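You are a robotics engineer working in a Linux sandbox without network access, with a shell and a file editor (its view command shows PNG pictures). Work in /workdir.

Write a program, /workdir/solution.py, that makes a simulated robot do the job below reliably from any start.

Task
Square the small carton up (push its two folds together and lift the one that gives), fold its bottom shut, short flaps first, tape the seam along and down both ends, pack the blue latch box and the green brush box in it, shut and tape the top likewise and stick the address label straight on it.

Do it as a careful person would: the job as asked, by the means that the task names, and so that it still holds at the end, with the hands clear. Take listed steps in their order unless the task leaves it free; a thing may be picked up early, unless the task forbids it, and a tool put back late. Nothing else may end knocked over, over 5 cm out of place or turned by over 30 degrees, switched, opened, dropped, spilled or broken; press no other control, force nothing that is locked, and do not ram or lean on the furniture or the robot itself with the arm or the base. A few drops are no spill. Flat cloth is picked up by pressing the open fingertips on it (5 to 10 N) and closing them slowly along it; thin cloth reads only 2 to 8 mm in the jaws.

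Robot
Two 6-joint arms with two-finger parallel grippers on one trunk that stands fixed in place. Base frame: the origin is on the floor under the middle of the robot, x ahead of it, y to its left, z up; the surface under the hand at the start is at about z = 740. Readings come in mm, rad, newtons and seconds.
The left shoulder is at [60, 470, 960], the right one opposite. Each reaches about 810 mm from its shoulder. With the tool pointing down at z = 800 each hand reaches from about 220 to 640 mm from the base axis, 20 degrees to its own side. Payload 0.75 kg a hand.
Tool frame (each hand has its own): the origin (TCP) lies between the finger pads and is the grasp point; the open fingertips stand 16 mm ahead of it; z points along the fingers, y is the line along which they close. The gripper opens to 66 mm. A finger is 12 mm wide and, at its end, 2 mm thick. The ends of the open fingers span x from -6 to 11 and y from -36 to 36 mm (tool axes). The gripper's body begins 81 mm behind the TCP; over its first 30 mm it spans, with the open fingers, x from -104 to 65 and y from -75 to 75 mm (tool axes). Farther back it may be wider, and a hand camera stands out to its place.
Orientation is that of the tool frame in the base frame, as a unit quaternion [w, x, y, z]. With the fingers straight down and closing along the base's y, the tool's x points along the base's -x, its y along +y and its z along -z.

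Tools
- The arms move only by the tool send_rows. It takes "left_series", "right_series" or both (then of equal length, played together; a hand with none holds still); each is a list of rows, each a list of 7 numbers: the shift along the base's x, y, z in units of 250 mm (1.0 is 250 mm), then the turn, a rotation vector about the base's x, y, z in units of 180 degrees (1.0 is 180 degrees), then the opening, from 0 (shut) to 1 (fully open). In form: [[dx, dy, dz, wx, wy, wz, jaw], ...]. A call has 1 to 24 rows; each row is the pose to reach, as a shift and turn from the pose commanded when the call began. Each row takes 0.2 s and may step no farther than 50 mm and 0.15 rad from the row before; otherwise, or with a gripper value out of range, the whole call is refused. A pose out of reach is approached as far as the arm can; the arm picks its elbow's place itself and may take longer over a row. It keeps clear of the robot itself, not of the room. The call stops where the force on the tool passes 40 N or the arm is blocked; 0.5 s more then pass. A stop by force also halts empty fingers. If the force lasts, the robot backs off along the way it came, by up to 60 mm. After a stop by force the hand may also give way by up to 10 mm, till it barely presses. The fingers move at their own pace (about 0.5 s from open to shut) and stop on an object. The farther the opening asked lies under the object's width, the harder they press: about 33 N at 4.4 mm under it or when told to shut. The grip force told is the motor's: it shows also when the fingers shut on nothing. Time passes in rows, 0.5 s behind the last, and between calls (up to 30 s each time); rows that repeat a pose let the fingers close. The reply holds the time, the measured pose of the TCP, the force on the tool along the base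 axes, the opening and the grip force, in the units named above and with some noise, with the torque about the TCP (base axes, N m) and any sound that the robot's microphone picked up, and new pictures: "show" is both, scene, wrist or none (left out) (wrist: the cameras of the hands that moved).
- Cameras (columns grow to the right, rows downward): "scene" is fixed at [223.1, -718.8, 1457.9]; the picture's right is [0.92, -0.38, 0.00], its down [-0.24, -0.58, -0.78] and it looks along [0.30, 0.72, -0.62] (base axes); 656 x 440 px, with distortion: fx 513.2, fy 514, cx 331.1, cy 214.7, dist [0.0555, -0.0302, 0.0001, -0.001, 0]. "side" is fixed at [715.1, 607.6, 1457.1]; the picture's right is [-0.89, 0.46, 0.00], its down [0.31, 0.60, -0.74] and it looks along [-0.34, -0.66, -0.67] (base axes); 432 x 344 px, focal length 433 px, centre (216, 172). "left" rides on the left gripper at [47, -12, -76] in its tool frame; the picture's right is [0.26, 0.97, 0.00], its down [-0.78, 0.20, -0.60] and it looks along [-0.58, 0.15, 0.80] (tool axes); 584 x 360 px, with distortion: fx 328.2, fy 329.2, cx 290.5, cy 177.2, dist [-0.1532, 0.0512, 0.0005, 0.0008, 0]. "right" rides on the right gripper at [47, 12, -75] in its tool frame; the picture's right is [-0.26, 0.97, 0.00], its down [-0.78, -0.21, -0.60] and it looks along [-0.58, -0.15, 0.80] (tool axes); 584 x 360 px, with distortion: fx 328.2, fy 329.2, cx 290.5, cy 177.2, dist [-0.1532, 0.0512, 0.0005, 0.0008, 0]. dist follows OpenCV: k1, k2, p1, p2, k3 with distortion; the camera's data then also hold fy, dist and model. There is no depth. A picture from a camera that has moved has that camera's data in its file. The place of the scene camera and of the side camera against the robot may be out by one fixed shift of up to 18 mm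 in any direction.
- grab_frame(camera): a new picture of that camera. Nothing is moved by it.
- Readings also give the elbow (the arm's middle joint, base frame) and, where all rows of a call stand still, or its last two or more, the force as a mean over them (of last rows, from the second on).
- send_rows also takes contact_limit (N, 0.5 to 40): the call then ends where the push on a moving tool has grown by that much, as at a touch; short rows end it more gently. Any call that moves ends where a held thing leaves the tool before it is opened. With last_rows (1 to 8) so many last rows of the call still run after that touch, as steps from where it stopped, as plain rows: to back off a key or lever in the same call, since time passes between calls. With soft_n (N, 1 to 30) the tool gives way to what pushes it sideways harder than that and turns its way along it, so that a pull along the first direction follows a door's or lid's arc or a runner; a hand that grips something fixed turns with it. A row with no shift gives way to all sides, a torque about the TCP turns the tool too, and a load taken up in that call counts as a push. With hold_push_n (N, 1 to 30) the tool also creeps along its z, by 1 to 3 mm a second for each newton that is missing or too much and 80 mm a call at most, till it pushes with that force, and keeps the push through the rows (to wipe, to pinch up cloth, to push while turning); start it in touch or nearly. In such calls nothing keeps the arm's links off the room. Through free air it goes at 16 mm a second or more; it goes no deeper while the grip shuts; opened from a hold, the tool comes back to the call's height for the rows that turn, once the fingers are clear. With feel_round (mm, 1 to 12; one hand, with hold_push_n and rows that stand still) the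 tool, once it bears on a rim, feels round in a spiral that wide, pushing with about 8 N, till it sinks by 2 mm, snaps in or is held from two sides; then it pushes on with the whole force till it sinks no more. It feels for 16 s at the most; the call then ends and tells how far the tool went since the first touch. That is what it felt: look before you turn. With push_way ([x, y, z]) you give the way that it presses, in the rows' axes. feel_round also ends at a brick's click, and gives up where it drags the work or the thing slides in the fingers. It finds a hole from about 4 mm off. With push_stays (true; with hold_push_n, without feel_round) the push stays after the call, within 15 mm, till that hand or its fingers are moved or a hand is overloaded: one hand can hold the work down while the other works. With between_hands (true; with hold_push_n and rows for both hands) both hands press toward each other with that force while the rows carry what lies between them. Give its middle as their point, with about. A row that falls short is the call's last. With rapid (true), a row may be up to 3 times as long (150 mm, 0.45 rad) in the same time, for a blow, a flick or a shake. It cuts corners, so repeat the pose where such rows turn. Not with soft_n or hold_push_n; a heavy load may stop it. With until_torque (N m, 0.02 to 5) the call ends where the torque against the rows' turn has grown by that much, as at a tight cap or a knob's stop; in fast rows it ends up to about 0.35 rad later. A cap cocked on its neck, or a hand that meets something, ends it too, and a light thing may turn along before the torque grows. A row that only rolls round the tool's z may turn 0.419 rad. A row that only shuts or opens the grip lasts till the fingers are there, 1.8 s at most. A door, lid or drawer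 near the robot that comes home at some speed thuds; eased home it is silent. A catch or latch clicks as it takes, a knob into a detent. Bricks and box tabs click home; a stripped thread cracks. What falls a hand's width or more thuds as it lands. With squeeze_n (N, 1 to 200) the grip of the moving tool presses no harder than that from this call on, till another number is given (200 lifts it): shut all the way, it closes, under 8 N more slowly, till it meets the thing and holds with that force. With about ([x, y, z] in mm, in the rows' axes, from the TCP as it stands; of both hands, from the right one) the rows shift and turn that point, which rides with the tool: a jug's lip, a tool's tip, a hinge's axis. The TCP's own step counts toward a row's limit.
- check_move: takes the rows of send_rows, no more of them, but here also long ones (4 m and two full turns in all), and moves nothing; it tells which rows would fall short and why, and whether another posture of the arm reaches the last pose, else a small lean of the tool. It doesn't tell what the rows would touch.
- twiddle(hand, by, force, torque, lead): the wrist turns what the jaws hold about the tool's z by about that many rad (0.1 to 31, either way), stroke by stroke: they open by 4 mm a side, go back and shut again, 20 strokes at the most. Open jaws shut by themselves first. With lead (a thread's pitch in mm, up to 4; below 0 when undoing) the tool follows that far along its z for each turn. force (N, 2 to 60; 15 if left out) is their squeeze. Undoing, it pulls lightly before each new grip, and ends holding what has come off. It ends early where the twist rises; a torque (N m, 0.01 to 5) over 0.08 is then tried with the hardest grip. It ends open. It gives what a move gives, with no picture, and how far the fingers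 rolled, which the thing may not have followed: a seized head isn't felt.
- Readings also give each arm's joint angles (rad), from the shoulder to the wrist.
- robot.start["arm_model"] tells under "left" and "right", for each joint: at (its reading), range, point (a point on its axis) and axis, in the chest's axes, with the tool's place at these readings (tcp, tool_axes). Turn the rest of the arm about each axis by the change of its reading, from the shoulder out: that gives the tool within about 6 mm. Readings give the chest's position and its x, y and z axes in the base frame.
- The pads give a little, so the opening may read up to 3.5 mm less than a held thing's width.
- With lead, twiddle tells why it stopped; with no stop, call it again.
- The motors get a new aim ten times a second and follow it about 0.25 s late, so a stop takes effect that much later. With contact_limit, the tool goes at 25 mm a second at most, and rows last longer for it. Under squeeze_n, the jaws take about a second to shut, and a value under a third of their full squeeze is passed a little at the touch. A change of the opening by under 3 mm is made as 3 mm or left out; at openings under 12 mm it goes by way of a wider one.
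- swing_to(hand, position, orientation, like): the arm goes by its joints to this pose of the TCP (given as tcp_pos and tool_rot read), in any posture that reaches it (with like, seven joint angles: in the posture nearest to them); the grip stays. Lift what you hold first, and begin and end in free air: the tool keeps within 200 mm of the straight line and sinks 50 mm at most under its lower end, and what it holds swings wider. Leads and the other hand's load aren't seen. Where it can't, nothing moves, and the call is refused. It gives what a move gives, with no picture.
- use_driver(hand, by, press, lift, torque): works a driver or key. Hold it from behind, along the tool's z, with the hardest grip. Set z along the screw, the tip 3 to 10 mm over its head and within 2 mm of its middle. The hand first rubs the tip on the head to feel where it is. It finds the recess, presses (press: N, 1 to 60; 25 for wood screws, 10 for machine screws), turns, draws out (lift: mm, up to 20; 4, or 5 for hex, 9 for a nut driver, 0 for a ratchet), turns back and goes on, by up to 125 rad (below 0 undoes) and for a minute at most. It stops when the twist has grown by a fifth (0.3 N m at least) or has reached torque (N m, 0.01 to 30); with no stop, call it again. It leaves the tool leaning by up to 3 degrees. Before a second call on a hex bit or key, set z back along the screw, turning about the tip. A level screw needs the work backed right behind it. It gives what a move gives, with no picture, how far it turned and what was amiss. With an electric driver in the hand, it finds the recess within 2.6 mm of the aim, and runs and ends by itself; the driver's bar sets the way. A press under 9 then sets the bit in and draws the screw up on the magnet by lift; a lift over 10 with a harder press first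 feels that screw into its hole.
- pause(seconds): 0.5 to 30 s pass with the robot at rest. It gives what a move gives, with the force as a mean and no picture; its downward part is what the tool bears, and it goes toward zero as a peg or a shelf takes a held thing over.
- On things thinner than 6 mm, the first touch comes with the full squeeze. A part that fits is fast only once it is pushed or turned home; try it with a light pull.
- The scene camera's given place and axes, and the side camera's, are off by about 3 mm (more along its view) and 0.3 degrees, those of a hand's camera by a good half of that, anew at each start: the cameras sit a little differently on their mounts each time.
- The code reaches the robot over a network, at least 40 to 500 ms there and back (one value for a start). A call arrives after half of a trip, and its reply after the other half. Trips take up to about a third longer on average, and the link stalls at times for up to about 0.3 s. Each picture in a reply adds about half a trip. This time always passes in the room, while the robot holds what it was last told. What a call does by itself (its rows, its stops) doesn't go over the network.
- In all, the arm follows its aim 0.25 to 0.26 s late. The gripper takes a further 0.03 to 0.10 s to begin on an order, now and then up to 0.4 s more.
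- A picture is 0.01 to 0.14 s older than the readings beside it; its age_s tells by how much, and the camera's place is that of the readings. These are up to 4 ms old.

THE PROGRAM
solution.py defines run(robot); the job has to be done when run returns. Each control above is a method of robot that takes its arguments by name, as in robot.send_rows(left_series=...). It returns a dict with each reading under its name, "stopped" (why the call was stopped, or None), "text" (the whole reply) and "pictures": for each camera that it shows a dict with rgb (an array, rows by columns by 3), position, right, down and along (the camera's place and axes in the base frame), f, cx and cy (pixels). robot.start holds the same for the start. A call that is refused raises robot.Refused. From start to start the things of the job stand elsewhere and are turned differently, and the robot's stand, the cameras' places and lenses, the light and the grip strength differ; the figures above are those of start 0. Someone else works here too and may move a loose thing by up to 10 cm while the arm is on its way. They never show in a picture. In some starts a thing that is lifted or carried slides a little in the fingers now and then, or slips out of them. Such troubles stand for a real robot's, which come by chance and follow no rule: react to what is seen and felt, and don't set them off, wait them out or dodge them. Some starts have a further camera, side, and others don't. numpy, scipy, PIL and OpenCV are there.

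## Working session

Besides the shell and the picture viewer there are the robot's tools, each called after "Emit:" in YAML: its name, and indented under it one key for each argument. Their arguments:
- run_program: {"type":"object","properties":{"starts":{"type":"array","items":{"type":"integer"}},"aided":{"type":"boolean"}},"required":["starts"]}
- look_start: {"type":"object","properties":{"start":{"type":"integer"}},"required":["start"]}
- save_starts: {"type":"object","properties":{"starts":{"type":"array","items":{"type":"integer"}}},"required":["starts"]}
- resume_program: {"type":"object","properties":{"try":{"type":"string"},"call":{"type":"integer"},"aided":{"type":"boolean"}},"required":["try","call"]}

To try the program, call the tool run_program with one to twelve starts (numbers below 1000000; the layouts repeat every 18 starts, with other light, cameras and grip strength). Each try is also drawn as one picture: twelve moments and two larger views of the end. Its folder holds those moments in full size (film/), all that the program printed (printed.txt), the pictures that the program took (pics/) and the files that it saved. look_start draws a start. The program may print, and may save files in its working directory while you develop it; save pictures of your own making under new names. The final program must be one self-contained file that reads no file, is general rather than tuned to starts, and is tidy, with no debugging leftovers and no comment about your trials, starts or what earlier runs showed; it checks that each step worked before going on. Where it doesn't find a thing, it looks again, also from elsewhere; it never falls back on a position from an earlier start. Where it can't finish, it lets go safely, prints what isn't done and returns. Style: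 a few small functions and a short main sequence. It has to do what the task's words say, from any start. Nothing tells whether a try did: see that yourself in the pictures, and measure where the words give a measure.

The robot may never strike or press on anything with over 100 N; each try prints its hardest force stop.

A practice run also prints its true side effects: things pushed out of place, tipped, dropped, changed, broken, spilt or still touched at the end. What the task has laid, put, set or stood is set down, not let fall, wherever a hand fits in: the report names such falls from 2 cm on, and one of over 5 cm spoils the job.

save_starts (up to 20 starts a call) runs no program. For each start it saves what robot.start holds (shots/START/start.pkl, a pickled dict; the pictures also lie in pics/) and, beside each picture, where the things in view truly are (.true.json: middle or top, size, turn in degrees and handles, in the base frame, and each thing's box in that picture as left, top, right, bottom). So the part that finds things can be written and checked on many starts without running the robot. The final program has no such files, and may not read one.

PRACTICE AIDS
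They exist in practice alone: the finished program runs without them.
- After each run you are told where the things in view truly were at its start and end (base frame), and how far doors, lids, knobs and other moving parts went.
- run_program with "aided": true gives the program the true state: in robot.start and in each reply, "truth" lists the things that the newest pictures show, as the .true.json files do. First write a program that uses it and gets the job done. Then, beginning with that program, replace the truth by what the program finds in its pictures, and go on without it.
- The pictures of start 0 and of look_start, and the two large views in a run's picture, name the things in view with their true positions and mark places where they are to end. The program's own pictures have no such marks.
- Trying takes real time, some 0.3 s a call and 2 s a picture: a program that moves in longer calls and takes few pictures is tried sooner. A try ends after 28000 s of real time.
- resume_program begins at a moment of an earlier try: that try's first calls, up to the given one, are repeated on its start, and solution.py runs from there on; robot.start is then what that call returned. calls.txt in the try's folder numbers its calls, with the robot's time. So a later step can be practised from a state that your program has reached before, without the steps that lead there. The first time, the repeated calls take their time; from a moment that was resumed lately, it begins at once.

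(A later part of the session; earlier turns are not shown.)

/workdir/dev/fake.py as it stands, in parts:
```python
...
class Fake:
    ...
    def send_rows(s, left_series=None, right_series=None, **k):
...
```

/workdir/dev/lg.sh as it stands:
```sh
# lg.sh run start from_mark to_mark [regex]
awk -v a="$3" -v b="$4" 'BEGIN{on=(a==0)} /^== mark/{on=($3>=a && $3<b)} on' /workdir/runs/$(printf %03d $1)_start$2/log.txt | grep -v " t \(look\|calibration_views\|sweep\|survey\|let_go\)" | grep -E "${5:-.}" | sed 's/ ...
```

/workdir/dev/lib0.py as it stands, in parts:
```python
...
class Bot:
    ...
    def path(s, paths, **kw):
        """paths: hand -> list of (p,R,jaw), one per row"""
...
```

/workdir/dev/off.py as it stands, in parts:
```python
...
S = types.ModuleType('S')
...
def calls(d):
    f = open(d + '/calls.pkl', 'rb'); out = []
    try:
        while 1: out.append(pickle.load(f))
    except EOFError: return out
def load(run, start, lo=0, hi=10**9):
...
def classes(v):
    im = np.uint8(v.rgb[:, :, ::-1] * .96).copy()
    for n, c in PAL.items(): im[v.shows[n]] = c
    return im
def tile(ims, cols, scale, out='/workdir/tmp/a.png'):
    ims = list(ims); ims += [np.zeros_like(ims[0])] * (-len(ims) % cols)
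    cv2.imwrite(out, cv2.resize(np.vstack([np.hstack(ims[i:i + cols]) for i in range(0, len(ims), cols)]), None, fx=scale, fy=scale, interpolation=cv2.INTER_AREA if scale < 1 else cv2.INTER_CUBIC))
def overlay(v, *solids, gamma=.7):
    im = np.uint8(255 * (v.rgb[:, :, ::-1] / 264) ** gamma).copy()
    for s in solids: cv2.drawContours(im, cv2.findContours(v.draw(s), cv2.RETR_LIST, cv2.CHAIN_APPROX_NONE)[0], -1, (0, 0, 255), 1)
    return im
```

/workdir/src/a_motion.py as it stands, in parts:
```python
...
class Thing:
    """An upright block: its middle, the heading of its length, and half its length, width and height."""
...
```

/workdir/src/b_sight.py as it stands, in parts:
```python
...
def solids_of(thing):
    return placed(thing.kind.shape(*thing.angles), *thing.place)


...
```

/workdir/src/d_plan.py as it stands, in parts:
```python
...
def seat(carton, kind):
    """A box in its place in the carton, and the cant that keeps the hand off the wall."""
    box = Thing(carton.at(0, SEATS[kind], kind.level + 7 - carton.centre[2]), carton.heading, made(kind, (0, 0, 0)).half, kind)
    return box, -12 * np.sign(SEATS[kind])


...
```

Emit:
run_program:
  starts: [8,17,13,0,5]
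  aided: true

```text
start 8: the program ran to its end; ended at 914 s after 360 calls; force stops 0; side effects: none; picture: runs/051_start8/film.png
truly, at the start (base frame, mm): small carton middle [467.0, -36.0, 742.0], turned -80.0 degrees; blue latch box middle [465.0, 303.0, 760.0], turned 170.0 degrees; small carton inside top [423.0, -43.0, 818.0], turned -80.0 degrees; green brush box middle [332.0, 185.0, 756.0], turned 129.0 degrees; address label middle [636.0, 162.0, 815.0], turned -85.0 degrees; small carton front bottom flap middle [379.0, -51.0, 742.0], turned to 0.0 degrees (shut 90.0, open 0.0); small carton back bottom flap middle [406.0, -199.0, 751.0], turned to 0.0 degrees (shut 90.0, open 0.0); small carton left bottom flap middle [377.0, -16.0, 748.0], turned to 0.0 degrees (shut 90.0, open 0.0); small carton right bottom flap middle [416.0, -233.0, 744.0], turned to -0.0 degrees (shut 90.0, open 0.0); small carton back wall middle [493.0, -183.0, 751.0], turned to 178.0 degrees (shut 90.0, open 0.0); small carton left wall middle [461.0, -1.0, 748.0], turned to 2.0 degrees (shut 90.0, open 0.0); small carton right wall middle [500.0, -218.0, 744.0], turned to 2.0 degrees (shut 90.0, open 0.0); small carton left top flap middle [544.0, 14.0, 748.0], turned to 0.0 degrees (shut 90.0, open 0.0); small carton front top flap middle [554.0, -20.0, 742.0], turned to 0.0 degrees (shut 90.0, open 0.0); small carton back top flap middle [581.0, -167.0, 751.0], turned to 0.0 degrees (shut 90.0, open 0.0); label feeder middle [662.0, 165.0, 777.0], turned -85.0 degrees
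truly, at the end (base frame, mm): small carton middle [300.0, -91.0, 793.0], turned 136.0 degrees; blue latch box middle [383.0, -10.0, 767.0], turned -138.0 degrees; small carton inside top [354.0, -36.0, 748.0], turned 136.0 degrees; green brush box middle [330.0, -60.0, 763.0], turned -136.0 degrees; address label middle [636.0, 162.0, 815.0], turned -85.0 degrees; small carton front top flap middle [285.0, -107.0, 874.0], turned to -36.0 degrees (shut 90.0, open 0.0); small carton right top flap middle [271.0, 44.0, 877.0], turned to -0.0 degrees (shut 90.0, open 0.0); small carton left top flap middle [432.0, -111.0, 877.0], turned to 0.0 degrees (shut 90.0, open 0.0); small carton back top flap middle [418.0, 40.0, 874.0], turned to -35.6 degrees (shut 90.0, open 0.0); small carton back wall middle [402.0, 24.0, 792.0], turned to 92.6 degrees (shut 90.0, open 0.0); small carton right wall middle [271.0, 44.0, 792.0], turned to 87.4 degrees (shut 90.0, open 0.0); small carton left wall middle [432.0, -111.0, 792.0], turned to 87.4 degrees (shut 90.0, open 0.0); small carton front bottom flap middle [327.0, -63.0, 742.0], turned to 90.2 degrees (shut 90.0, open 0.0); small carton right bottom flap middle [299.0, 19.0, 746.0], turned to 89.9 degrees (shut 90.0, open 0.0); small carton back bottom flap middle [376.0, -3.0, 742.0], turned to 89.9 degrees (shut 90.0, open 0.0); small carton left bottom flap middle [403.0, -86.0, 746.0], turned to 89.9 degrees (shut 90.0, open 0.0)
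truly, parts that move: small carton front bottom flap turns from 90 (shut) to 0 (open) degrees: 0 at the start, -66.6 to 90.5 on the way, 90.2 at the end; small carton back bottom flap turns from 90 (shut) to 0 (open) degrees: 0 at the start, -68.3 to 90.4 on the way, 89.9 at the end; small carton left bottom flap turns from 90 (shut) to 0 (open) degrees: 0 at the start, 0 to 163.8 on the way, 89.9 at the end; small carton right bottom flap turns from 90 (shut) to 0 (open) degrees: -0 at the start, -4.4 to 162.3 on the way, 89.9 at the end; small carton back wall turns from 90 (shut) to 0 (open) degrees: 178 at the start, 45 to 178 on the way, 92.6 at the end; small carton left wall turns from 90 (shut) to 0 (open) degrees: 2 at the start, 2 to 135 on the way, 87.4 at the end; small carton right wall turns from 90 (shut) to 0 (open) degrees: 2 at the start, 2 to 135 on the way, 87.4 at the end; small carton left top flap turns from 90 (shut) to 0 (open) degrees: 0 at the start, 0 to 0 on the way, 0 at the end

start 17: the program ran to its end; ended at 900 s after 344 calls; force stops 0; side effects: none; picture: runs/051_start17/film.png
truly, at the start (base frame, mm): small carton middle [400.0, -125.0, 742.0], turned -77.0 degrees; blue latch box middle [422.0, 107.0, 760.0], turned 121.0 degrees; small carton inside top [357.0, -135.0, 818.0], turned -77.0 degrees; green brush box middle [515.0, 225.0, 756.0], turned -126.0 degrees; address label middle [633.0, 80.0, 815.0], turned -127.0 degrees; small carton left bottom flap middle [309.0, -110.0, 748.0], turned to 0.0 degrees (shut 90.0, open 0.0); small carton front bottom flap middle [314.0, -145.0, 742.0], turned to 0.0 degrees (shut 90.0, open 0.0); small carton left wall middle [392.0, -90.0,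 748.0], turned to 2.0 degrees (shut 90.0, open 0.0); small carton back bottom flap middle [348.0, -291.0, 751.0], turned to 0.0 degrees (shut 90.0, open 0.0); small carton back wall middle [435.0, -270.0, 751.0], turned to 178.0 degrees (shut 90.0, open 0.0); small carton left top flap middle [475.0, -71.0, 748.0], turned to 0.0 degrees (shut 90.0, open 0.0); small carton right bottom flap middle [360.0, -324.0, 744.0], turned to -0.0 degrees (shut 90.0, open 0.0); small carton front top flap middle [487.0, -104.0, 742.0], turned to 0.0 degrees (shut 90.0, open 0.0); small carton right wall middle [443.0, -305.0, 744.0], turned to 2.0 degrees (shut 90.0, open 0.0); small carton back top flap middle [521.0, -250.0, 751.0], turned to 0.0 degrees (shut 90.0, open 0.0); label feeder middle [654.0, 64.0, 777.0], turned -127.0 degrees
truly, at the end (base frame, mm): small carton middle [348.0, -71.0, 793.0], turned 144.0 degrees; blue latch box middle [414.0, 15.0, 767.0], turned -127.0 degrees; small carton inside top [393.0, -10.0, 748.0], turned 144.0 degrees; green brush box middle [515.0, 225.0, 756.0], turned -126.0 degrees; address label middle [633.0, 80.0, 815.0], turned -127.0 degrees; small carton back top flap middle [447.0, 74.0, 874.0], turned to -34.7 degrees (shut 90.0, open 0.0); small carton right top flap middle [301.0, 59.0, 878.0], turned to -0.0 degrees (shut 90.0, open 0.0); small carton left top flap middle [481.0, -73.0, 878.0], turned to -0.0 degrees (shut 90.0, open 0.0); small carton front top flap middle [335.0, -89.0, 875.0], turned to -35.2 degrees (shut 90.0, open 0.0); small carton back wall middle [434.0, 56.0, 792.0], turned to 92.6 degrees (shut 90.0, open 0.0); small carton right wall middle [301.0, 59.0, 793.0], turned to 87.4 degrees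 (shut 90.0, open 0.0); small carton left wall middle [481.0, -74.0, 793.0], turned to 87.4 degrees (shut 90.0, open 0.0); small carton back bottom flap middle [411.0, 25.0, 742.0], turned to 89.8 degrees (shut 90.0, open 0.0); small carton right bottom flap middle [332.0, 37.0, 746.0], turned to 90.0 degrees (shut 90.0, open 0.0); small carton front bottom flap middle [371.0, -41.0, 742.0], turned to 90.3 degrees (shut 90.0, open 0.0); small carton left bottom flap middle [449.0, -53.0, 746.0], turned to 90.0 degrees (shut 90.0, open 0.0)
truly, parts that move: small carton left bottom flap turns from 90 (shut) to 0 (open) degrees: 0 at the start, 0 to 165.1 on the way, 90 at the end; small carton front bottom flap turns from 90 (shut) to 0 (open) degrees: 0 at the start, -66.2 to 90.5 on the way, 90.3 at the end; small carton left wall turns from 90 (shut) to 0 (open) degrees: 2 at the start, 2 to 135 on the way, 87.4 at the end; small carton back bottom flap turns from 90 (shut) to 0 (open) degrees: 0 at the start, -68.6 to 90.4 on the way, 89.8 at the end; small carton back wall turns from 90 (shut) to 0 (open) degrees: 178 at the start, 45 to 178 on the way, 92.6 at the end; small carton left top flap turns from 90 (shut) to 0 (open) degrees: 0 at the start, 0 to 0 on the way, -0 at the end; small carton right bottom flap turns from 90 (shut) to 0 (open) degrees: -0 at the start, -4.4 to 161 on the way, 90 at the end; small carton front top flap turns from 90 (shut) to 0 (open) degrees: 0 at the start, -66.8 to 2.1 on the way, -35.2 at the end

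start 13: the program ran to its end; ended at 777 s after 271 calls; force stops 0; side effects: none; picture: runs/051_start13/film.png
truly, at the start (base frame, mm): small carton middle [445.0, -55.0, 742.0], turned -90.0 degrees; blue latch box middle [562.0, 100.0, 760.0], turned -76.0 degrees; small carton inside top [400.0, -55.0, 818.0], turned -90.0 degrees; green brush box middle [321.0, 248.0, 756.0], turned -106.0 degrees; address label middle [550.0, 220.0, 815.0], turned -90.0 degrees; label feeder middle [576.0, 220.0, 777.0], turned -90.0 degrees; small carton back bottom flap middle [356.0, -205.0, 751.0], turned to 0.0 degrees (shut 90.0, open 0.0); small carton front bottom flap middle [356.0, -55.0, 742.0], turned to 0.0 degrees (shut 90.0, open 0.0); small carton left bottom flap middle [360.0, -20.0, 748.0], turned to 0.0 degrees (shut 90.0, open 0.0); small carton left wall middle [445.0, -20.0, 748.0], turned to 2.0 degrees (shut 90.0, open 0.0); small carton back wall middle [445.0, -205.0, 751.0], turned to 178.0 degrees (shut 90.0, open 0.0); small carton left top flap middle [530.0, -20.0, 748.0], turned to 0.0 degrees (shut 90.0, open 0.0); small carton back top flap middle [534.0, -205.0, 751.0], turned to 0.0 degrees (shut 90.0, open 0.0); small carton front top flap middle [534.0, -55.0, 742.0], turned to 0.0 degrees (shut 90.0, open 0.0)
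truly, at the end (base frame, mm): small carton middle [426.0, -56.0, 866.0], turned 136.0 degrees; blue latch box middle [428.0, 310.0, 760.0], turned -59.0 degrees; small carton inside top [372.0, -111.0, 911.0], turned 136.0 degrees; green brush box middle [321.0, 248.0, 756.0], turned -106.0 degrees; address label middle [550.0, 220.0, 815.0], turned -90.0 degrees; yellow tape gun middle [420.0, -559.0, 769.0], turned 36.0 degrees; small carton left wall middle [451.0, -187.0, 866.0], turned to 87.6 degrees (shut 90.0, open 0.0); small carton left bottom flap middle [425.0, -159.0, 909.0], turned to 96.0 degrees (shut 90.0, open 0.0); small carton left top flap middle [451.0, -187.0, 782.0], turned to 0.0 degrees (shut 90.0, open 0.0); small carton back wall middle [315.0, -162.0, 866.0], turned to 92.4 degrees (shut 90.0, open 0.0); small carton back bottom flap middle [341.0, -135.0, 917.0], turned to 90.3 degrees (shut 90.0, open 0.0); small carton back top flap middle [315.0, -162.0, 778.0], turned to 1.1 degrees (shut 90.0, open 0.0); label feeder middle [576.0, 220.0, 777.0], turned -90.0 degrees; empty tape core middle [610.0, -860.0, 984.0], turned 90.0 degrees; small carton front bottom flap middle [399.0, -83.0, 917.0], turned to 90.5 degrees (shut 90.0, open 0.0); small carton right wall middle [290.0, -32.0, 866.0], turned to 87.6 degrees (shut 90.0, open 0.0)
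truly, parts that move: small carton back bottom flap turns from 90 (shut) to 0 (open) degrees: 0 at the start, -68 to 90.5 on the way, 90.3 at the end; small carton front bottom flap turns from 90 (shut) to 0 (open) degrees: 0 at the start, -66.8 to 90.5 on the way, 90.5 at the end; small carton left bottom flap turns from 90 (shut) to 0 (open) degrees: 0 at the start, 0 to 164.8 on the way, 96 at the end; small carton left wall turns from 90 (shut) to 0 (open) degrees: 2 at the start, 2 to 135 on the way, 87.6 at the end; small carton back wall turns from 90 (shut) to 0 (open) degrees: 178 at the start, 45 to 178 on the way, 92.4 at the end; small carton left top flap turns from 90 (shut) to 0 (open) degrees: 0 at the start, 0 to 0 on the way, 0 at the end; small carton back top flap turns from 90 (shut) to 0 (open) degrees: 0 at the start, -3.1 to 2.9 on the way, 1.1 at the end; small carton front top flap turns from 90 (shut) to 0 (open) degrees: 0 at the start, -0.5 to 1.6 on the way, 0.9 at the end

start 0: the program ran to its end; ended at 1422 s after 560 calls; force stops 0; side effects: none; picture: runs/051_start0/film.png
truly, at the start (base frame, mm): small carton middle [287.0, 16.0, 742.0], turned -87.0 degrees; blue latch box middle [537.0, 102.0, 760.0], turned -81.0 degrees; small carton inside top [242.0, 14.0, 818.0], turned -87.0 degrees; green brush box middle [317.0, 254.0, 756.0], turned -62.0 degrees; address label middle [548.0, 232.0, 815.0], turned -72.0 degrees; small carton left wall middle [285.0, 51.0, 748.0], turned to 2.0 degrees (shut 90.0, open 0.0); small carton back wall middle [295.0, -133.0, 751.0], turned to 178.0 degrees (shut 90.0, open 0.0); small carton front bottom flap middle [198.0, 11.0, 742.0], turned to 0.0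 degrees (shut 90.0, open 0.0); small carton left bottom flap middle [200.0, 46.0, 748.0], turned to 0.0 degrees (shut 90.0, open 0.0); small carton back bottom flap middle [207.0, -139.0, 751.0], turned to 0.0 degrees (shut 90.0, open 0.0); small carton front top flap middle [375.0, 21.0, 742.0], turned to 0.0 degrees (shut 90.0, open 0.0); small carton left top flap middle [370.0, 56.0, 748.0], turned to 0.0 degrees (shut 90.0, open 0.0); small carton back top flap middle [384.0, -128.0, 751.0], turned to 0.0 degrees (shut 90.0, open 0.0); small carton right wall middle [297.0, -169.0, 744.0], turned to 2.0 degrees (shut 90.0, open 0.0); small carton right bottom flap middle [212.0, -173.0, 744.0], turned to -0.0 degrees (shut 90.0, open 0.0); small carton right top flap middle [382.0, -164.0, 744.0], turned to -0.0 degrees (shut 90.0, open 0.0)
truly, at the end (base frame, mm): small carton middle [317.0, -159.0, 792.0], turned 131.0 degrees; blue latch box middle [401.0, -89.0, 767.0], turned -140.0 degrees; small carton inside top [375.0, -108.0, 748.0], turned 131.0 degrees; green brush box middle [344.0, -129.0, 763.0], turned 40.0 degrees; address label middle [400.0, -87.0, 845.0], turned -139.0 degrees; yellow tape gun middle [429.0, -470.0, 769.0], turned 35.0 degrees; small carton front top flap middle [346.0, -134.0, 843.0], turned to 90.2 degrees (shut 90.0, open 0.0); small carton left top flap middle [421.0, -163.0, 835.0], turned to 96.8 degrees (shut 90.0, open 0.0); small carton left wall middle [447.0, -191.0, 792.0], turned to 88.0 degrees (shut 90.0, open 0.0); small carton back top flap middle [400.0, -79.0, 843.0], turned to 90.5 degrees (shut 90.0, open 0.0); small carton left bottom flap middle [421.0, -163.0, 745.0], turned to 89.7 degrees (shut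 90.0, open 0.0); small carton front bottom flap middle [346.0, -134.0, 742.0], turned to 90.0 degrees (shut 90.0, open 0.0); label feeder middle [573.0, 240.0, 777.0], turned -72.0 degrees; small carton back wall middle [429.0, -54.0, 792.0], turned to 92.0 degrees (shut 90.0, open 0.0); small carton back bottom flap middle [400.0, -79.0, 742.0], turned to 90.0 degrees (shut 90.0, open 0.0)
truly, parts that move: small carton left wall turns from 90 (shut) to 0 (open) degrees: 2 at the start, 2 to 135 on the way, 88 at the end; small carton back wall turns from 90 (shut) to 0 (open) degrees: 178 at the start, 45 to 178 on the way, 92 at the end; small carton front bottom flap turns from 90 (shut) to 0 (open) degrees: 0 at the start, -67.3 to 90.6 on the way, 90 at the end; small carton left bottom flap turns from 90 (shut) to 0 (open) degrees: 0 at the start, 0 to 167 on the way, 89.7 at the end; small carton back bottom flap turns from 90 (shut) to 0 (open) degrees: 0 at the start, -68.4 to 90.6 on the way, 90 at the end; small carton front top flap turns from 90 (shut) to 0 (open) degrees: 0 at the start, -67.2 to 90.6 on the way, 90.2 at the end; small carton left top flap turns from 90 (shut) to 0 (open) degrees: 0 at the start, 0 to 166.6 on the way, 96.8 at the end; small carton back top flap turns from 90 (shut) to 0 (open) degrees: 0 at the start, -66.4 to 90.5 on the way, 90.5 at the end

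start 5: the program ran to its end; ended at 934 s after 354 calls; force stops 0; side effects: spares carton right is still touched; picture: runs/051_start5/film.png
truly, at the start (base frame, mm): small carton middle [435.0, -81.0, 742.0], turned -98.0 degrees; blue latch box middle [351.0, 107.0, 760.0], turned 63.0 degrees; small carton inside top [391.0, -75.0, 818.0], turned -98.0 degrees; green brush box middle [364.0, 261.0, 756.0], turned 37.0 degrees; address label middle [586.0, 214.0, 815.0], turned -84.0 degrees; small carton front bottom flap middle [347.0, -69.0, 742.0], turned to 0.0 degrees (shut 90.0, open 0.0); small carton left bottom flap middle [355.0, -35.0, 748.0], turned to 0.0 degrees (shut 90.0, open 0.0); small carton back bottom flap middle [326.0, -218.0, 751.0], turned to 0.0 degrees (shut 90.0, open 0.0); small carton left wall middle [440.0, -47.0, 748.0], turned to 2.0 degrees (shut 90.0, open 0.0); small carton back wall middle [414.0, -230.0, 751.0], turned to 178.0 degrees (shut 90.0, open 0.0); small carton right bottom flap middle [325.0, -253.0, 744.0], turned to -0.0 degrees (shut 90.0, open 0.0); small carton right wall middle [409.0, -265.0, 744.0], turned to 2.0 degrees (shut 90.0, open 0.0); small carton left top flap middle [524.0, -58.0, 748.0], turned to 0.0 degrees (shut 90.0, open 0.0); small carton front top flap middle [523.0, -94.0, 742.0], turned to 0.0 degrees (shut 90.0, open 0.0); small carton back top flap middle [502.0, -242.0, 751.0], turned to 0.0 degrees (shut 90.0, open 0.0); small carton right top flap middle [493.0, -276.0, 744.0], turned to -0.0 degrees (shut 90.0, open 0.0)
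truly, at the end (base frame, mm): small carton middle [280.0, -56.0, 792.0], turned 161.0 degrees; blue latch box middle [347.0, 0.0, 767.0], turned -122.0 degrees; small carton inside top [305.0, 17.0, 748.0], turned 161.0 degrees; green brush box middle [364.0, 261.0, 756.0], turned 37.0 degrees; address label middle [586.0, 214.0, 815.0], turned -84.0 degrees; small carton left top flap middle [409.0, -18.0, 877.0], turned to -0.0 degrees (shut 90.0, open 0.0); small carton front top flap middle [273.0, -77.0, 874.0], turned to -34.9 degrees (shut 90.0, open 0.0); small carton back top flap middle [332.0, 112.0, 874.0], turned to -35.1 degrees (shut 90.0, open 0.0); small carton right top flap middle [233.0, 43.0, 845.0], turned to 81.7 degrees (shut 90.0, open 0.0); small carton left wall middle [409.0, -18.0, 792.0], turned to 88.0 degrees (shut 90.0, open 0.0); small carton back wall middle [325.0, 91.0, 792.0], turned to 92.0 degrees (shut 90.0, open 0.0); small carton left bottom flap middle [372.0, -7.0, 746.0], turned to 90.0 degrees (shut 90.0, open 0.0); small carton front bottom flap middle [293.0, -20.0, 742.0], turned to 90.3 degrees (shut 90.0, open 0.0); small carton back bottom flap middle [313.0, 55.0, 742.0], turned to 90.0 degrees (shut 90.0, open 0.0); small carton right bottom flap middle [233.0, 43.0, 747.0], turned to 91.5 degrees (shut 90.0, open 0.0); yellow tape gun middle [533.0, -468.0, 769.0], turned 5.0 degrees
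truly, parts that move: small carton front bottom flap turns from 90 (shut) to 0 (open) degrees: 0 at the start, -65.9 to 90.5 on the way, 90.3 at the end; small carton left bottom flap turns from 90 (shut) to 0 (open) degrees: 0 at the start, 0 to 164.9 on the way, 90 at the end; small carton back bottom flap turns from 90 (shut) to 0 (open) degrees: 0 at the start, -68.4 to 90.6 on the way, 90 at the end; small carton left wall turns from 90 (shut) to 0 (open) degrees: 2 at the start, 2 to 135 on the way, 88 at the end; small carton back wall turns from 90 (shut) to 0 (open) degrees: 178 at the start, 45 to 178 on the way, 92 at the end; small carton right bottom flap turns from 90 (shut) to 0 (open) degrees: -0 at the start, -3.9 to 164.2 on the way, 91.5 at the end; small carton right wall turns from 90 (shut) to 0 (open) degrees: 2 at the start, 2 to 135 on the way, 88 at the end; small carton left top flap turns from 90 (shut) to 0 (open) degrees: 0 at the start, 0 to 0 on the way, -0 at the end
```

```bash
cd /workdir; for s in 8 17 13 5; do echo "--- $s"; W=150 bash dev/lg.sh 51 $s 0 99 | tail -n 12; done
```

```text
--- 8
#343 878s m take_box:1116 L(332 183 758) e(0 0 0) F(0 -1 0) g66 w87 b[90 90 90 90] c(351 -34 792) h137 z+1
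#344 879s g take_box:1117 L(333 183 758) e(0 0 0) F(0 0 0) g43 w87 b[90 90 90 90] c(351 -34 792) h137 z+1
#345 881s m take_box:1120 L(333 183 816) e(0 0 -2) F(4 -3 -1) g43 w87 b[90 90 90 90] c(351 -34 792) h137 z+1
#348 893s t set_box:1130 L(327 -57 950) e(0 1 -4) F(1 -2 0) g43 w87 b[90 90 90 90] c(351 -34 792) h137 z+1
#349 895s m set_box:1131 L(326 -56 876) e(-1 1 -4) F(-3 5 -2) g43 w87 b[90 90 90 90] c(351 -34 792) h137 z+1
#353 903s m set_box:1133 L(327 -58 780) e(0 0 -2) F(0 0 -1) g43 w87 b[90 90 90 90] c(351 -34 792) h137 z+1
#354 905s m set_box:1134 L(326 -61 774) e(-2 -3 6) F(0 0 1) g43 w87 b[90 90 90 90] c(351 -34 792) h137 z+1
#355 906s g set_box:1136 L(326 -61 774) e(-2 -3 6) F(0 -1 -1) g50 w87 b[90 90 90 90] c(351 -34 792) h137 z+1
#356 908s m set_box:1137 L(327 -60 797) e(0 -2 3) F(2 -5 0) g50 w87 b[90 90 90 90] c(351 -34 792) h137 z+1
#357 911s m set_box:1138 L(326 -57 959) e(-2 1 4) F(-3 5 -3) g50 w87 b[90 90 90 90] c(351 -34 792) h137 z+1
#358 913s g pack:1165 L(326 -57 959) e(-1 1 5) F(0 1 0) g66 w87 b[90 90 90 90] c(351 -34 792) h137 z+1
FAILED pack the green box : the green box is not to be seen in the carton
--- 17
#327 860s m take_box:1116 L(391 218 756) e(-1 1 -2) F(-2 1 -1) g66 w87 b[93 91 90 90] c(390 -7 793) h145 z+1
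#328 862s g take_box:1117 L(392 218 756) e(0 1 -2) F(3 -1 -1) g49 w87 b[93 91 90 90] c(390 -7 793) h145 z+1
#329 864s m take_box:1120 L(393 217 815) e(1 0 -3) F(4 -3 -2) g49 w87 b[93 91 90 90] c(390 -7 793) h144 z+1
#332 879s t set_box:1130 L(408 21 950) e(-1 1 -4) F(-3 4 -4) g49 w87 b[93 91 90 90] c(390 -7 793) h144 z+1
#333 881s m set_box:1131 L(407 21 877) e(-2 1 -4) F(-2 2 -3) g49 w87 b[93 91 90 90] c(390 -7 793) h144 z+1
#337 888s m set_box:1133 L(411 20 780) e(2 -1 -1) F(-1 2 -2) g49 w87 b[93 91 90 90] c(390 -7 793) h144 z+1
#338 890s m set_box:1134 L(412 16 775) e(3 -3 6) F(2 -2 1) g49 w87 b[90 91 90 90] c(391 -7 793) h144 z+1
#339 891s g set_box:1136 L(413 17 775) e(3 -3 6) F(0 0 0) g56 w87 b[90 90 90 90] c(391 -8 793) h144 z+1
#340 894s m set_box:1137 L(411 19 795) e(2 -1 0) F(2 -3 -1) g56 w87 b[90 90 90 90] c(391 -8 793) h144 z+1
#341 897s m set_box:1138 L(409 20 958) e(0 1 3) F(0 0 -1) g56 w87 b[90 90 90 90] c(391 -8 793) h144 z+1
#342 898s g pack:1165 L(409 20 958) e(0 0 3) F(-1 -1 0) g66 w87 b[90 90 90 90] c(391 -8 793) h144 z+1
FAILED pack the blue box : the blue box is not to be seen in the carton
--- 13
#259 737s m roll:1397 R(199 78 1013) e(-1 -2 -5) F(-5 17 -1) g23 w88 b[96 96 90 90] c(370 -112 866) h135
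#260 740s m roll:1397 R(222 56 1038) e(1 -2 -5) F(-1 10 -2) g23 w88 b[96 95 90 90] c(370 -112 866) h135
  #261 heard: snap
#261 742s m roll:1397 R(234 43 1049) e(0 -1 -5) F(-3 8 -2) g23 w88 b[96 95 90 90] c(370 -112 866) h135
#262 745s m roll:1397 R(209 68 1052) e(-1 -2 -1) F(0 2 -4) g23 w88 b[96 95 90 90] c(370 -112 866) h135
#263 747s m tape:1476 L(400 -67 942) e(0 0 -4) F(-2 2 -1) g0 w88 b[96 95 90 90] c(371 -109 866) h135
#264 750s m tape:1477 L(471 46 1001) e(-1 1 -4) F(-4 3 -3) g66 w88 b[96 95 90 90] c(371 -109 866) h135
#265 754s t tape:1478 L(309 369 993) e(-1 0 -7) F(0 0 0) g66 w88 b[96 95 90 90] c(370 -109 866) h135
#266 757s m put_gun_back:1385 R(209 68 1092) e(0 -2 0) F(1 -9 -9) g22 w88 b[96 95 90 90] c(370 -109 866) h135
#269 774s t put_gun_back:1386 R(408 -509 926) e(-1 -1 0) F(1 0 -4) g22 w88 b[96 ? 90 90] c(371 -109 866) h135
  #270 STOP row 5 (right hand): the held thing left the tool; the commanded pose is now the
FAILED tape the bottom : the right hand has lost what it held
--- 5
#336 890s m take_box:1116 L(345 153 758) e(0 0 0) F(-6 4 0) g66 w88 b[93 92 90 90] c(337 -33 792) h144 z+1
#337 892s g take_box:1117 L(345 153 758) e(0 0 0) F(1 0 0) g48 w88 b[93 92 90 90] c(337 -33 792) h144 z+1
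#338 894s m take_box:1120 L(345 153 814) e(-1 0 -4) F(3 -2 -2) g48 w88 b[93 92 90 90] c(337 -33 792) h144 z+1
#342 913s t set_box:1130 L(349 -9 955) e(0 1 1) F(0 0 -2) g48 w88 b[93 92 90 90] c(337 -44 792) h145 z+1
#343 915s m set_box:1131 L(351 -13 895) e(2 -2 14) F(-1 2 9) g48 w88 b[93 92 90 90] c(337 -44 793) h145 z+1
#347 922s m set_box:1133 L(347 -6 776) e(-2 5 -5) F(1 4 5) g48 w88 b[90 92 90 90] c(315 8 794) h159 z+1
#348 925s m set_box:1134 L(347 -11 772) e(-2 0 3) F(-3 2 12) g48 w88 b[90 92 90 90] c(314 8 792) h159 z+1
#349 926s g set_box:1136 L(347 -11 772) e(-2 0 3) F(-1 -1 11) g56 w88 b[90 92 90 90] c(314 8 792) h159 z+1
#350 929s m set_box:1137 L(345 -5 782) e(-4 6 -12) F(1 1 0) g56 w88 b[90 92 90 90] c(306 16 792) h161 z+1
#351 931s m set_box:1138 L(347 -9 940) e(-2 1 -14) F(1 -3 -1) g56 w88 b[90 92 90 90] c(303 18 792) h162 z+1
#352 933s g pack:1165 L(348 -10 941) e(-1 1 -14) F(3 -5 2) g66 w88 b[90 92 90 90] c(303 18 792) h162 z+1
FAILED pack the blue box : the blue box is not to be seen in the carton
```

View /workdir/runs/051_start0/film.png

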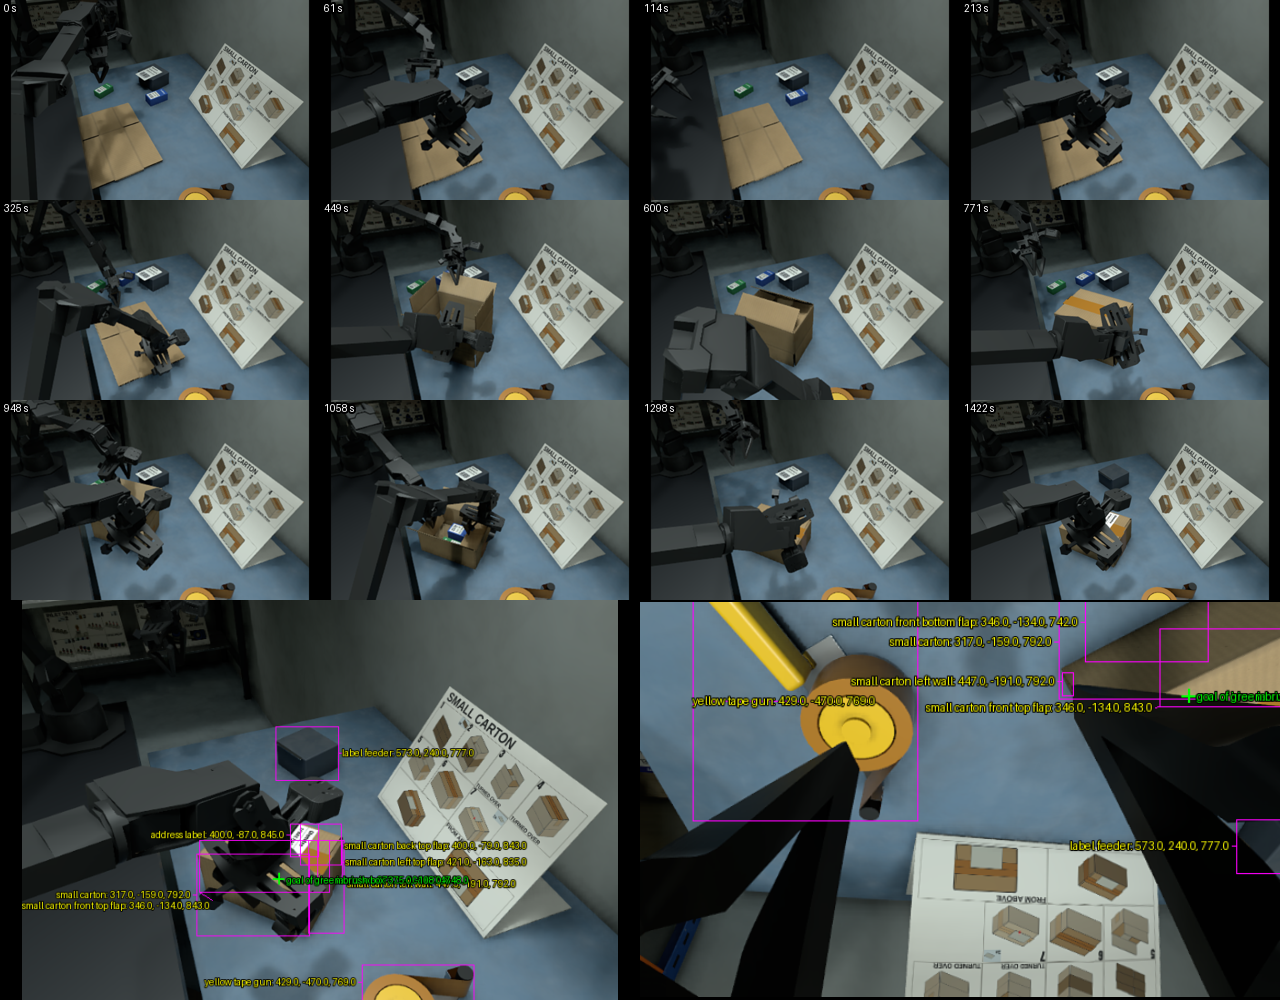

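```bash
cd /workdir && python3 dev/gunlog.py 51 13 262 270 | cut -c1-170; python3 dev/gunlog.py 51 13 205 216 | cut -c1-170; python3 - <<'EOF'
import sys; sys.path.insert(0,'/workdir/dev')
from off import *
C = calls('/workdir/runs/051_start5')
for n,k,r,x in C[1:]:
    if 334 <= x['n'] <= 344 and n=='send_rows': print(x['n'], len(k['left_series']), np.degrees(np.delete(r['left_joint angles'],2)).round(), r['left_tcp_pos'], [w[0] for w in x['who']][-4:-2])
ims=[]
for s,n in ((8,359),(17,343),(0,0)):
    arms, V, T = load(51, s, n or 340, n or 400)
    for v in V:
        if 'pack' in v.who:
            st = pickle.load(open('/workdir/runs/051_start%d/mark_9.pkl'%s,'rb'))['found']['carton']; c = S.Thing(**dict(st,kind=S.UPRIGHT))
            if 'approach' not in v.who: ims += [overlay(v, *[S.solids_of(S.seat(c,k)[0])+7*S.Z for k in (S.BLUE,S.GREEN)]), classes(v)]
tile(ims,4,.5)
EOF
```

```text
#262 send         roller( 173   2  -48) pitch  57.7 axle yaw  -1.6 tilt   1.0 | in grip rot[-2.  1. -5.] tcp[-200.   37.   -1.] F[ 1.  1. -4.] g22.8 
#266 send         roller( 172   2   -8) pitch  57.7 axle yaw  -2.7 tilt   1.0 | in grip rot[-3.  2. -5.] tcp[-201.   38.   -1.] F[-7. -5. -9.] g22.4 
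#267 send         roller(   3  61   52) pitch  93.8 axle yaw  58.0 tilt   1.8 | in grip rot[-4.  1. -4.] tcp[-202.   40.   -5.] F[ 2. 11.  0.] g22.4 
#268 send         roller(-346 -35  100) pitch  77.9 axle yaw   9.8 tilt  40.0 | in grip rot[-1.  1. -2.] tcp[-205.   32.  -11.] F[-6.  8.  2.] g21.8 
#269 send         roller(-430 -145 -101) pitch  55.1 axle yaw -14.8 tilt  48.0 | in grip rot[-8. -0. -2.] tcp[-205.   31.  -12.] F[-0.  1. -4.] g21.8 
#270 send         roller(-425 -153 -152) pitch   0.0 axle yaw  -0.0 tilt  90.0 | in grip rot[ -9. -40.  25.] tcp[-123.   99.  144.] F[-1.  0.  0.] g0.0 
#209 send         roller(-444 -105 -152) pitch   0.0 axle yaw   0.0 tilt  90.0 | in grip rot[ 20. -26. -61.] tcp[-146.  179.  241.] F[ 4. -5. -2.] g65.7 
#210 send         roller(-444 -105 -152) pitch   0.0 axle yaw  -0.0 tilt  90.0 | in grip rot[  0. -42.  -0.] tcp[-110.   28.  136.] F[-0.  0. -0.] g65.7 
#212 send         roller(-444 -105 -152) pitch   0.0 axle yaw  -0.0 tilt  90.0 | in grip rot[  0. -42.   0.] tcp[-201.   27.   50.] F[-1.  0. -1.] g65.7 
#213 send         roller(-444 -105 -152) pitch   0.0 axle yaw  -0.0 tilt  90.0 | in grip rot[  0. -42.   0.] tcp[-200.   26.   51.] F[-3.  2. -1.] g65.7 
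#214 send         roller(-444 -105 -152) pitch   0.0 axle yaw  -0.0 tilt  90.0 | in grip rot[ -0. -42.   0.] tcp[-200.   28.   51.] F[-3.  3. -0.] g65.7 
#215 send         roller(-444 -105 -152) pitch   0.0 axle yaw  -0.0 tilt  90.0 | in grip rot[ -0. -42.  -0.] tcp[-199.   28.   53.] F[-1.  1. -1.] g65.7 
#216 send         roller(-444 -105 -152) pitch   0.0 axle yaw  -0.0 tilt  90.0 | in grip rot[  0. -42.   0.] tcp[-200.   26.   -2.] F[-1. -0. -0.] g65.7 
335 5 [  34.   54.   64.   29.  100. -149.] [364.4, 148.9, 813.6] ['move', 'play']
336 6 [  34.   58.   63.   29.   97. -150.] [364.3, 148.2, 778.1] ['move', 'play']
337 4 [  34.   58.   63.   29.   97. -150.] [364.4, 148.2, 778.3] ['take_box', 'g']
338 7 [  34.   52.   64.   29.  102. -147.] [363.3, 149.1, 834.6] ['move', 'play']
339 23 [  34.   42.   47.   35.  125. -134.] [364.1, 150.7, 1013.2] ['travel', 'play']
340 23 [ 45.  10.  91.  13.  55. -83.] [378.1, 98.1, 1016.2] ['travel', 'play']
341 22 [  60.    7.  116. -108.   11.   63.] [352.3, 41.4, 986.2] ['travel', 'play']
342 24 [ 68.  21.  91. -45.  43.  59.] [347.5, 4.9, 962.9] ['travel', 'play']
343 6 [ 68.  26.  96. -56.  37.  73.] [351.0, 3.2, 902.8] ['move', 'play']
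344 4 [ 68.  26.  96. -56.  36.  74.] [351.7, 2.6, 903.0] ['trim', 'play']
```

View /workdir/tmp/a.png

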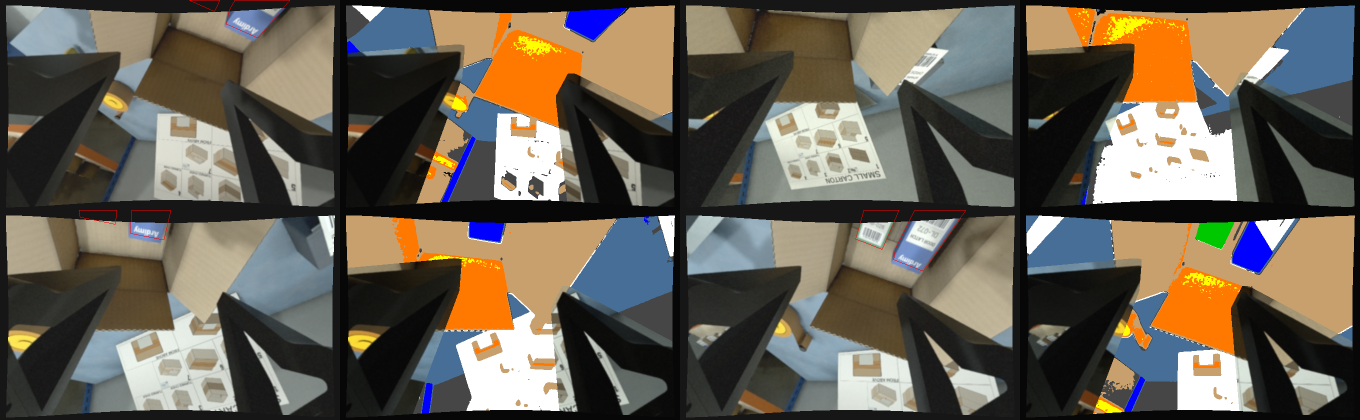

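```bash
cd /workdir && cat dev/gunlog.py; for rs in 50:17 51:0 51:5 51:8 51:13 51:17; do r=${rs%:*}; s=${rs#*:}; for n in $(grep -E " (g take_gun|t put_gun_back)" runs/0${r}_start$s/log.txt | cut -d' ' -f1 | tr -d '#'); do echo -n "$s "; python3 dev/gunlog.py $r $s $n $n | sed 's/send.*| //' ; done; done
```

```text
# gunlog.py run start lo hi : true gun pose against the hand and the carton
import sys; sys.path.insert(0,'/workdir/dev')
from off import *
import math
from scipy.optimize import least_squares
from scipy.spatial.transform import Rotation
src=open('/workdir/dev/tools.py').read(); i=src.index('def cframe'); j=src.index('def state'); exec(src[i:j], S.__dict__)
def gun_axes(t, G0):
    a=np.subtract(t['centre'],t['handles'][0])
    def res(x):
        G=S.turn(x)@G0; u=G[:,0]; h=math.hypot(u[0],u[1])
        return np.r_[(G@[93.5,17,0]-a)/0.6, (math.degrees(math.acos(np.clip(G[2,2],-1,1)))-t['tilt'])/0.4, h*((S.bearing(u)-t['yaw']+180)%360-180)/0.5, x/0.5]
    r=least_squares(res,np.zeros(3)); G=S.turn(r.x)@G0
    return np.array(t['centre'])-G@[-141.5,50.5,0],G,r.cost
if __name__=='__main__':
  run,start,lo,hi=map(int,sys.argv[1:5]); d='/workdir/runs/%03d_start%d'%(run,start); C=calls(d); T={}
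  arm=S.Arm('right',pickle.load(open('/workdir/shots/%d/start.pkl'%start,'rb')) if 'left' not in C[0][2].get('pictures',{}) else C[0][2])
  for n,k,r,x in C:
    T.update({t['name']:t for t in r.get('truth',[])})
    if not x or not lo<=x['n']<=hi or 'right_tcp_pos' not in r or n!='send_rows' or 'right_series' not in k: continue
    t={t['name']:t for t in r.get('truth',[])}.get('yellow tape gun')
    if not t: continue
    arm.read(r); arm.offset=x['cal']['right'][0]; p,R=arm.pose; G0=R@S.GRIP[1].T
    o,G,cost=gun_axes(t,G0); rel=np.degrees(S.rotvec(G0.T@G)); tcp=G.T@(p-o)
    c,Rc=S.cframe({k:v for k,v in T.items()}); h=S.nearest(S.bearing(Rc[:,0]),135); cart=S.Thing(c,h)
    l=cart.local(o)-(0,0,S.TOP); u,w=cart.axes@G[:,0],cart.axes@G[:,2]
    print('#%d %-12s roller(%4.0f %3.0f %4.0f) pitch %5.1f axle yaw %5.1f tilt %5.1f | in grip rot%s tcp%s F%s g%.1f %s'%(x['n'],x['who'][-2][0] if x['who'][-2][0]!='play' else [w[0] for w in x['who'] if w[0] not in('play','move','g','f','roll','run')][-1],*l,math.degrees(math.atan2(-u[2],-u[0])),math.degrees(math.asin(w[0])),math.degrees(math.asin(w[2])),rel.round(0),tcp.round(0),(cart.axes@arm.force).round(0),arm.gap,r['text'].partition('heard')[2].partition('\n')[0][:30]))
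17 #203 grip         roller(-501 -170 -152) pitch   0.0 axle yaw  -0.0 tilt  90.0 | in grip rot[ -0. -43.   0.] tcp[-186.   35.   -3.] F[ 2. -0.  0.] g22.0 
17 #204 grip         roller(-500 -170 -152) pitch   0.0 axle yaw  -0.0 tilt  90.0 | in grip rot[ -0. -43.   0.] tcp[-186.   35.   -3.] F[ 2. -0. -0.] g22.0 
17 #207 grip         roller(-479 -205  -99) pitch  60.1 axle yaw -22.9 tilt  48.0 | in grip rot[ 3. -0. -0.] tcp[-192.   34.   -5.] F[ 1.  0. -5.] g21.7 
17 #250 in grip rot[-2. -2. -1.] tcp[-197.   34.   -6.] F[-1.  0. -6.] g21.7 
0 #231 grip         roller(-365 -71 -152) pitch   0.0 axle yaw  -0.0 tilt  90.0 | in grip rot[  0. -42.  -1.] tcp[-179.   35.   -3.] F[ 1. -1.  1.] g22.0 
0 #232 grip         roller(-365 -71 -152) pitch   0.0 axle yaw  -0.0 tilt  90.0 | in grip rot[  0. -42.  -1.] tcp[-179.   35.   -3.] F[ 0. -1.  0.] g22.0 
0 #235 grip         roller(-363 -102  -84) pitch  80.1 axle yaw  -0.4 tilt  51.0 | in grip rot[-4. -3. -1.] tcp[-188.   36.   -4.] F[-3.  1. -4.] g22.0 
0 #280 in grip rot[ 0. -2. -3.] tcp[-191.   35.   -4.] F[-3.  2. -3.] g22.3 
0 #449 grip         roller(-366 -64  -78) pitch   0.0 axle yaw  -0.0 tilt  90.0 | in grip rot[ -0. -42.   0.] tcp[-181.   35.   -1.] F[ 1. -1.  1.] g22.0 
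0 #450 grip         roller(-366 -64  -78) pitch   0.0 axle yaw  -0.0 tilt  90.0 | in grip rot[ -0. -41.   0.] tcp[-181.   35.   -1.] F[ 0.  0. -1.] g22.0 
0 #453 grip         roller(-365 -108  -22) pitch  80.6 axle yaw  -6.8 tilt  49.0 | in grip rot[ 2. -1. -0.] tcp[-190.   35.   -2.] F[-2.  0. -4.] g21.6 
0 #501 in grip rot[-0. -0. -1.] tcp[-194.   35.   -0.] F[-3.  2. -4.] g21.6 
5 #208 grip         roller(-526 -85 -152) pitch   0.0 axle yaw  -0.0 tilt  90.0 | in grip rot[ -0. -42.   1.] tcp[-192.   33.   -3.] F[ 2. -1.  1.] g22.0 
5 #209 grip         roller(-525 -84 -152) pitch   0.0 axle yaw  -0.0 tilt  90.0 | in grip rot[ -0. -42.   1.] tcp[-192.   33.   -2.] F[ 2. -1. -0.] g22.0 
5 #212 grip         roller(-498 -118  -95) pitch  51.9 axle yaw -27.7 tilt  48.0 | in grip rot[-0.  0. -0.] tcp[-194.   32.  -10.] F[-1.  1. -5.] g21.8 
5 #261 in grip rot[-5.  0. -2.] tcp[-197.   33.   -9.] F[ 1. -1. -6.] g21.8 
8 #197 grip         roller(-473 -138 -152) pitch   0.0 axle yaw  -0.0 tilt  90.0 | in grip rot[ -0. -42.   1.] tcp[-194.   31.   -3.] F[1. 1. 1.] g22.1 
8 #198 grip         roller(-473 -138 -152) pitch   0.0 axle yaw  -0.0 tilt  90.0 | in grip rot[ -0. -42.   1.] tcp[-194.   31.   -3.] F[ 0.  0. -0.] g22.1 
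8 #201 grip         roller(-446 -158  -92) pitch  45.2 axle yaw -29.4 tilt  50.0 | in grip rot[-4. -2. -0.] tcp[-199.   31.  -10.] F[-0. -0. -5.] g21.8 
8 #247 in grip rot[ 0. -1. -3.] tcp[-199.   29.   -9.] F[ 0. -1. -6.] g22.1 
13 #217 grip         roller(-444 -104 -152) pitch   0.0 axle yaw  -0.0 tilt  90.0 | in grip rot[ -0. -42.   1.] tcp[-199.   30.   -1.] F[ 1. -1. -0.] g21.8 
13 #218 grip         roller(-445 -104 -152) pitch   0.0 axle yaw  -0.0 tilt  90.0 | in grip rot[ -0. -42.   1.] tcp[-200.   30.   -1.] F[ 1. -1.  0.] g21.8 
13 #221 grip         roller(-419 -145 -104) pitch  58.8 axle yaw -23.8 tilt  47.0 | in grip rot[1. 1. 1.] tcp[-202.   29.  -11.] F[ 0.  0. -5.] g21.8 
13 #269 in grip rot[-8. -0. -2.] tcp[-205.   31.  -12.] F[-0.  1. -4.] g21.8 
17 #203 grip         roller(-497 -184 -152) pitch   0.0 axle yaw  -0.0 tilt  90.0 | in grip rot[  0. -42.  -0.] tcp[-185.   35.   -3.] F[-1.  1. -1.] g22.0 
17 #204 grip         roller(-498 -185 -152) pitch   0.0 axle yaw  -0.0 tilt  90.0 | in grip rot[  0. -42.  -0.] tcp[-185.   35.   -3.] F[-2.  1. -1.] g22.0 
17 #207 grip         roller(-479 -217  -96) pitch  57.7 axle yaw -22.8 tilt  49.0 | in grip rot[ 3. -1. -0.] tcp[-191.   34.   -6.] F[ 1. -1. -5.] g21.7 
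17 #252 in grip rot[ 2. -1. -1.] tcp[-196.   34.   -7.] F[ 1. -0. -7.] g22.0 
```

```bash
cd /workdir && python3 - <<'EOF'
import sys; sys.path.insert(0,'/workdir/dev')
from off import *
C = calls('/workdir/runs/051_start13')
for n,k,r,x in C[1:]:
    if x['n']==270: print(np.round(np.array(k['right_series'])[:7]*[250,250,250,180,180,180,1],1)); print(r['text'][:600]); print([ (t['centre'],t['yaw'],t['tilt']) for t in r['truth'] if 'gun' in t['name']])
    if x['n'] in (268,269): print([ (t['centre'],t['yaw'],t['tilt'],t['handles']) for t in r['truth'] if 'gun' in t['name']], r['right_tcp_pos'], r['right_gripper_force'], np.degrees(r['right_joint angles']).round())
EOF
sed -n '268,272p' runs/051_start13/calls.txt | cut -c1-200; cat runs/051_start13/printed.txt | tail -n 3
cat > solution.py <<'EOF'
import numpy as np
def run(robot):
    for i in range(9):
        r = robot.send_rows(right_series=[[0, 0, -8 / 250, 0, 0, 0, 0]], show='wrist' if i in (0, 3) else 'none')
        print(i, r['right_tcp_pos'], r['right_finger_gap'], r['stopped'], [(t['centre'], t['yaw'], t['tilt']) for t in r['truth'] if 'gun' in t['name']])
EOF
```

```text
[([474.0, -395.0, 1112.0], 32.0, 50, [[432.0, -440.0, 1184.0]])] [448.6, -430.9, 1158.9] 33.2 [  8.   1.   0.  70.  -4.  97. 140.]
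[([455.0, -481.0, 906.0], 8.0, 42, [[389.0, -507.0, 970.0]])] [412.0, -505.5, 946.0] 32.8 [ -8.  -4.   0. 118.   6.  55. 160.]
[[ -1.9   0.3 -16.3   0.2   1.3   0.1   0. ]
 [ -1.8   0.3 -24.2   0.2   1.2   0.    0. ]
 [ -1.7   0.2 -32.    0.2   1.3  -0.    0. ]
 [ -1.5   0.  -39.8   0.1   1.3  -0.1   0. ]
 [ -1.4  -0.1 -47.7   0.1   1.3  -0.1   0. ]
 [ -1.3  -0.3 -55.5   0.1   1.3  -0.2   0. ]
 [ -1.2  -0.5 -63.3   0.    1.3  -0.2   0. ]]
time_s: 776.5
left_tcp_pos: [300.7, 370.6, 1010.0]
left_tool_rot: [0.072, 0.203, 0.975, -0.056]
left_contact_force: [-0.4, -0.1, 0.5]
left_wrist_torque: [-0.01, -0.05, 0.0]
left_finger_gap: 65.7
left_gripper_force: 0.1
left_joint angles: [0.319, -0.417, 0.0, 2.161, 0.099, 1.243, -0.117]
left_elbow: [-4.0, 491.0, 1258.2]
right_tcp_pos: [413.5, -505.5, 916.8]
right_tool_rot: [-0.019, 0.992, 0.066, 0.107]
right_contact_force: [1.2, -0.8, 0.4]
right_wrist_torque: [0.0, 0.07, 0.01]
right_finger_gap: 0.0
right_gripper_force: 26.1
right_joint angles: [-0.147, -0.016, 0.0, 2.107, 0.11, 0.852, 2.798]
r
[([420.0, -559.0, 769.0], 36.0, 0)]
268 768.9 s send_rows
269 774.3 s send_rows
270 776.5 s send_rows
271 776.9 s grab_frame
```

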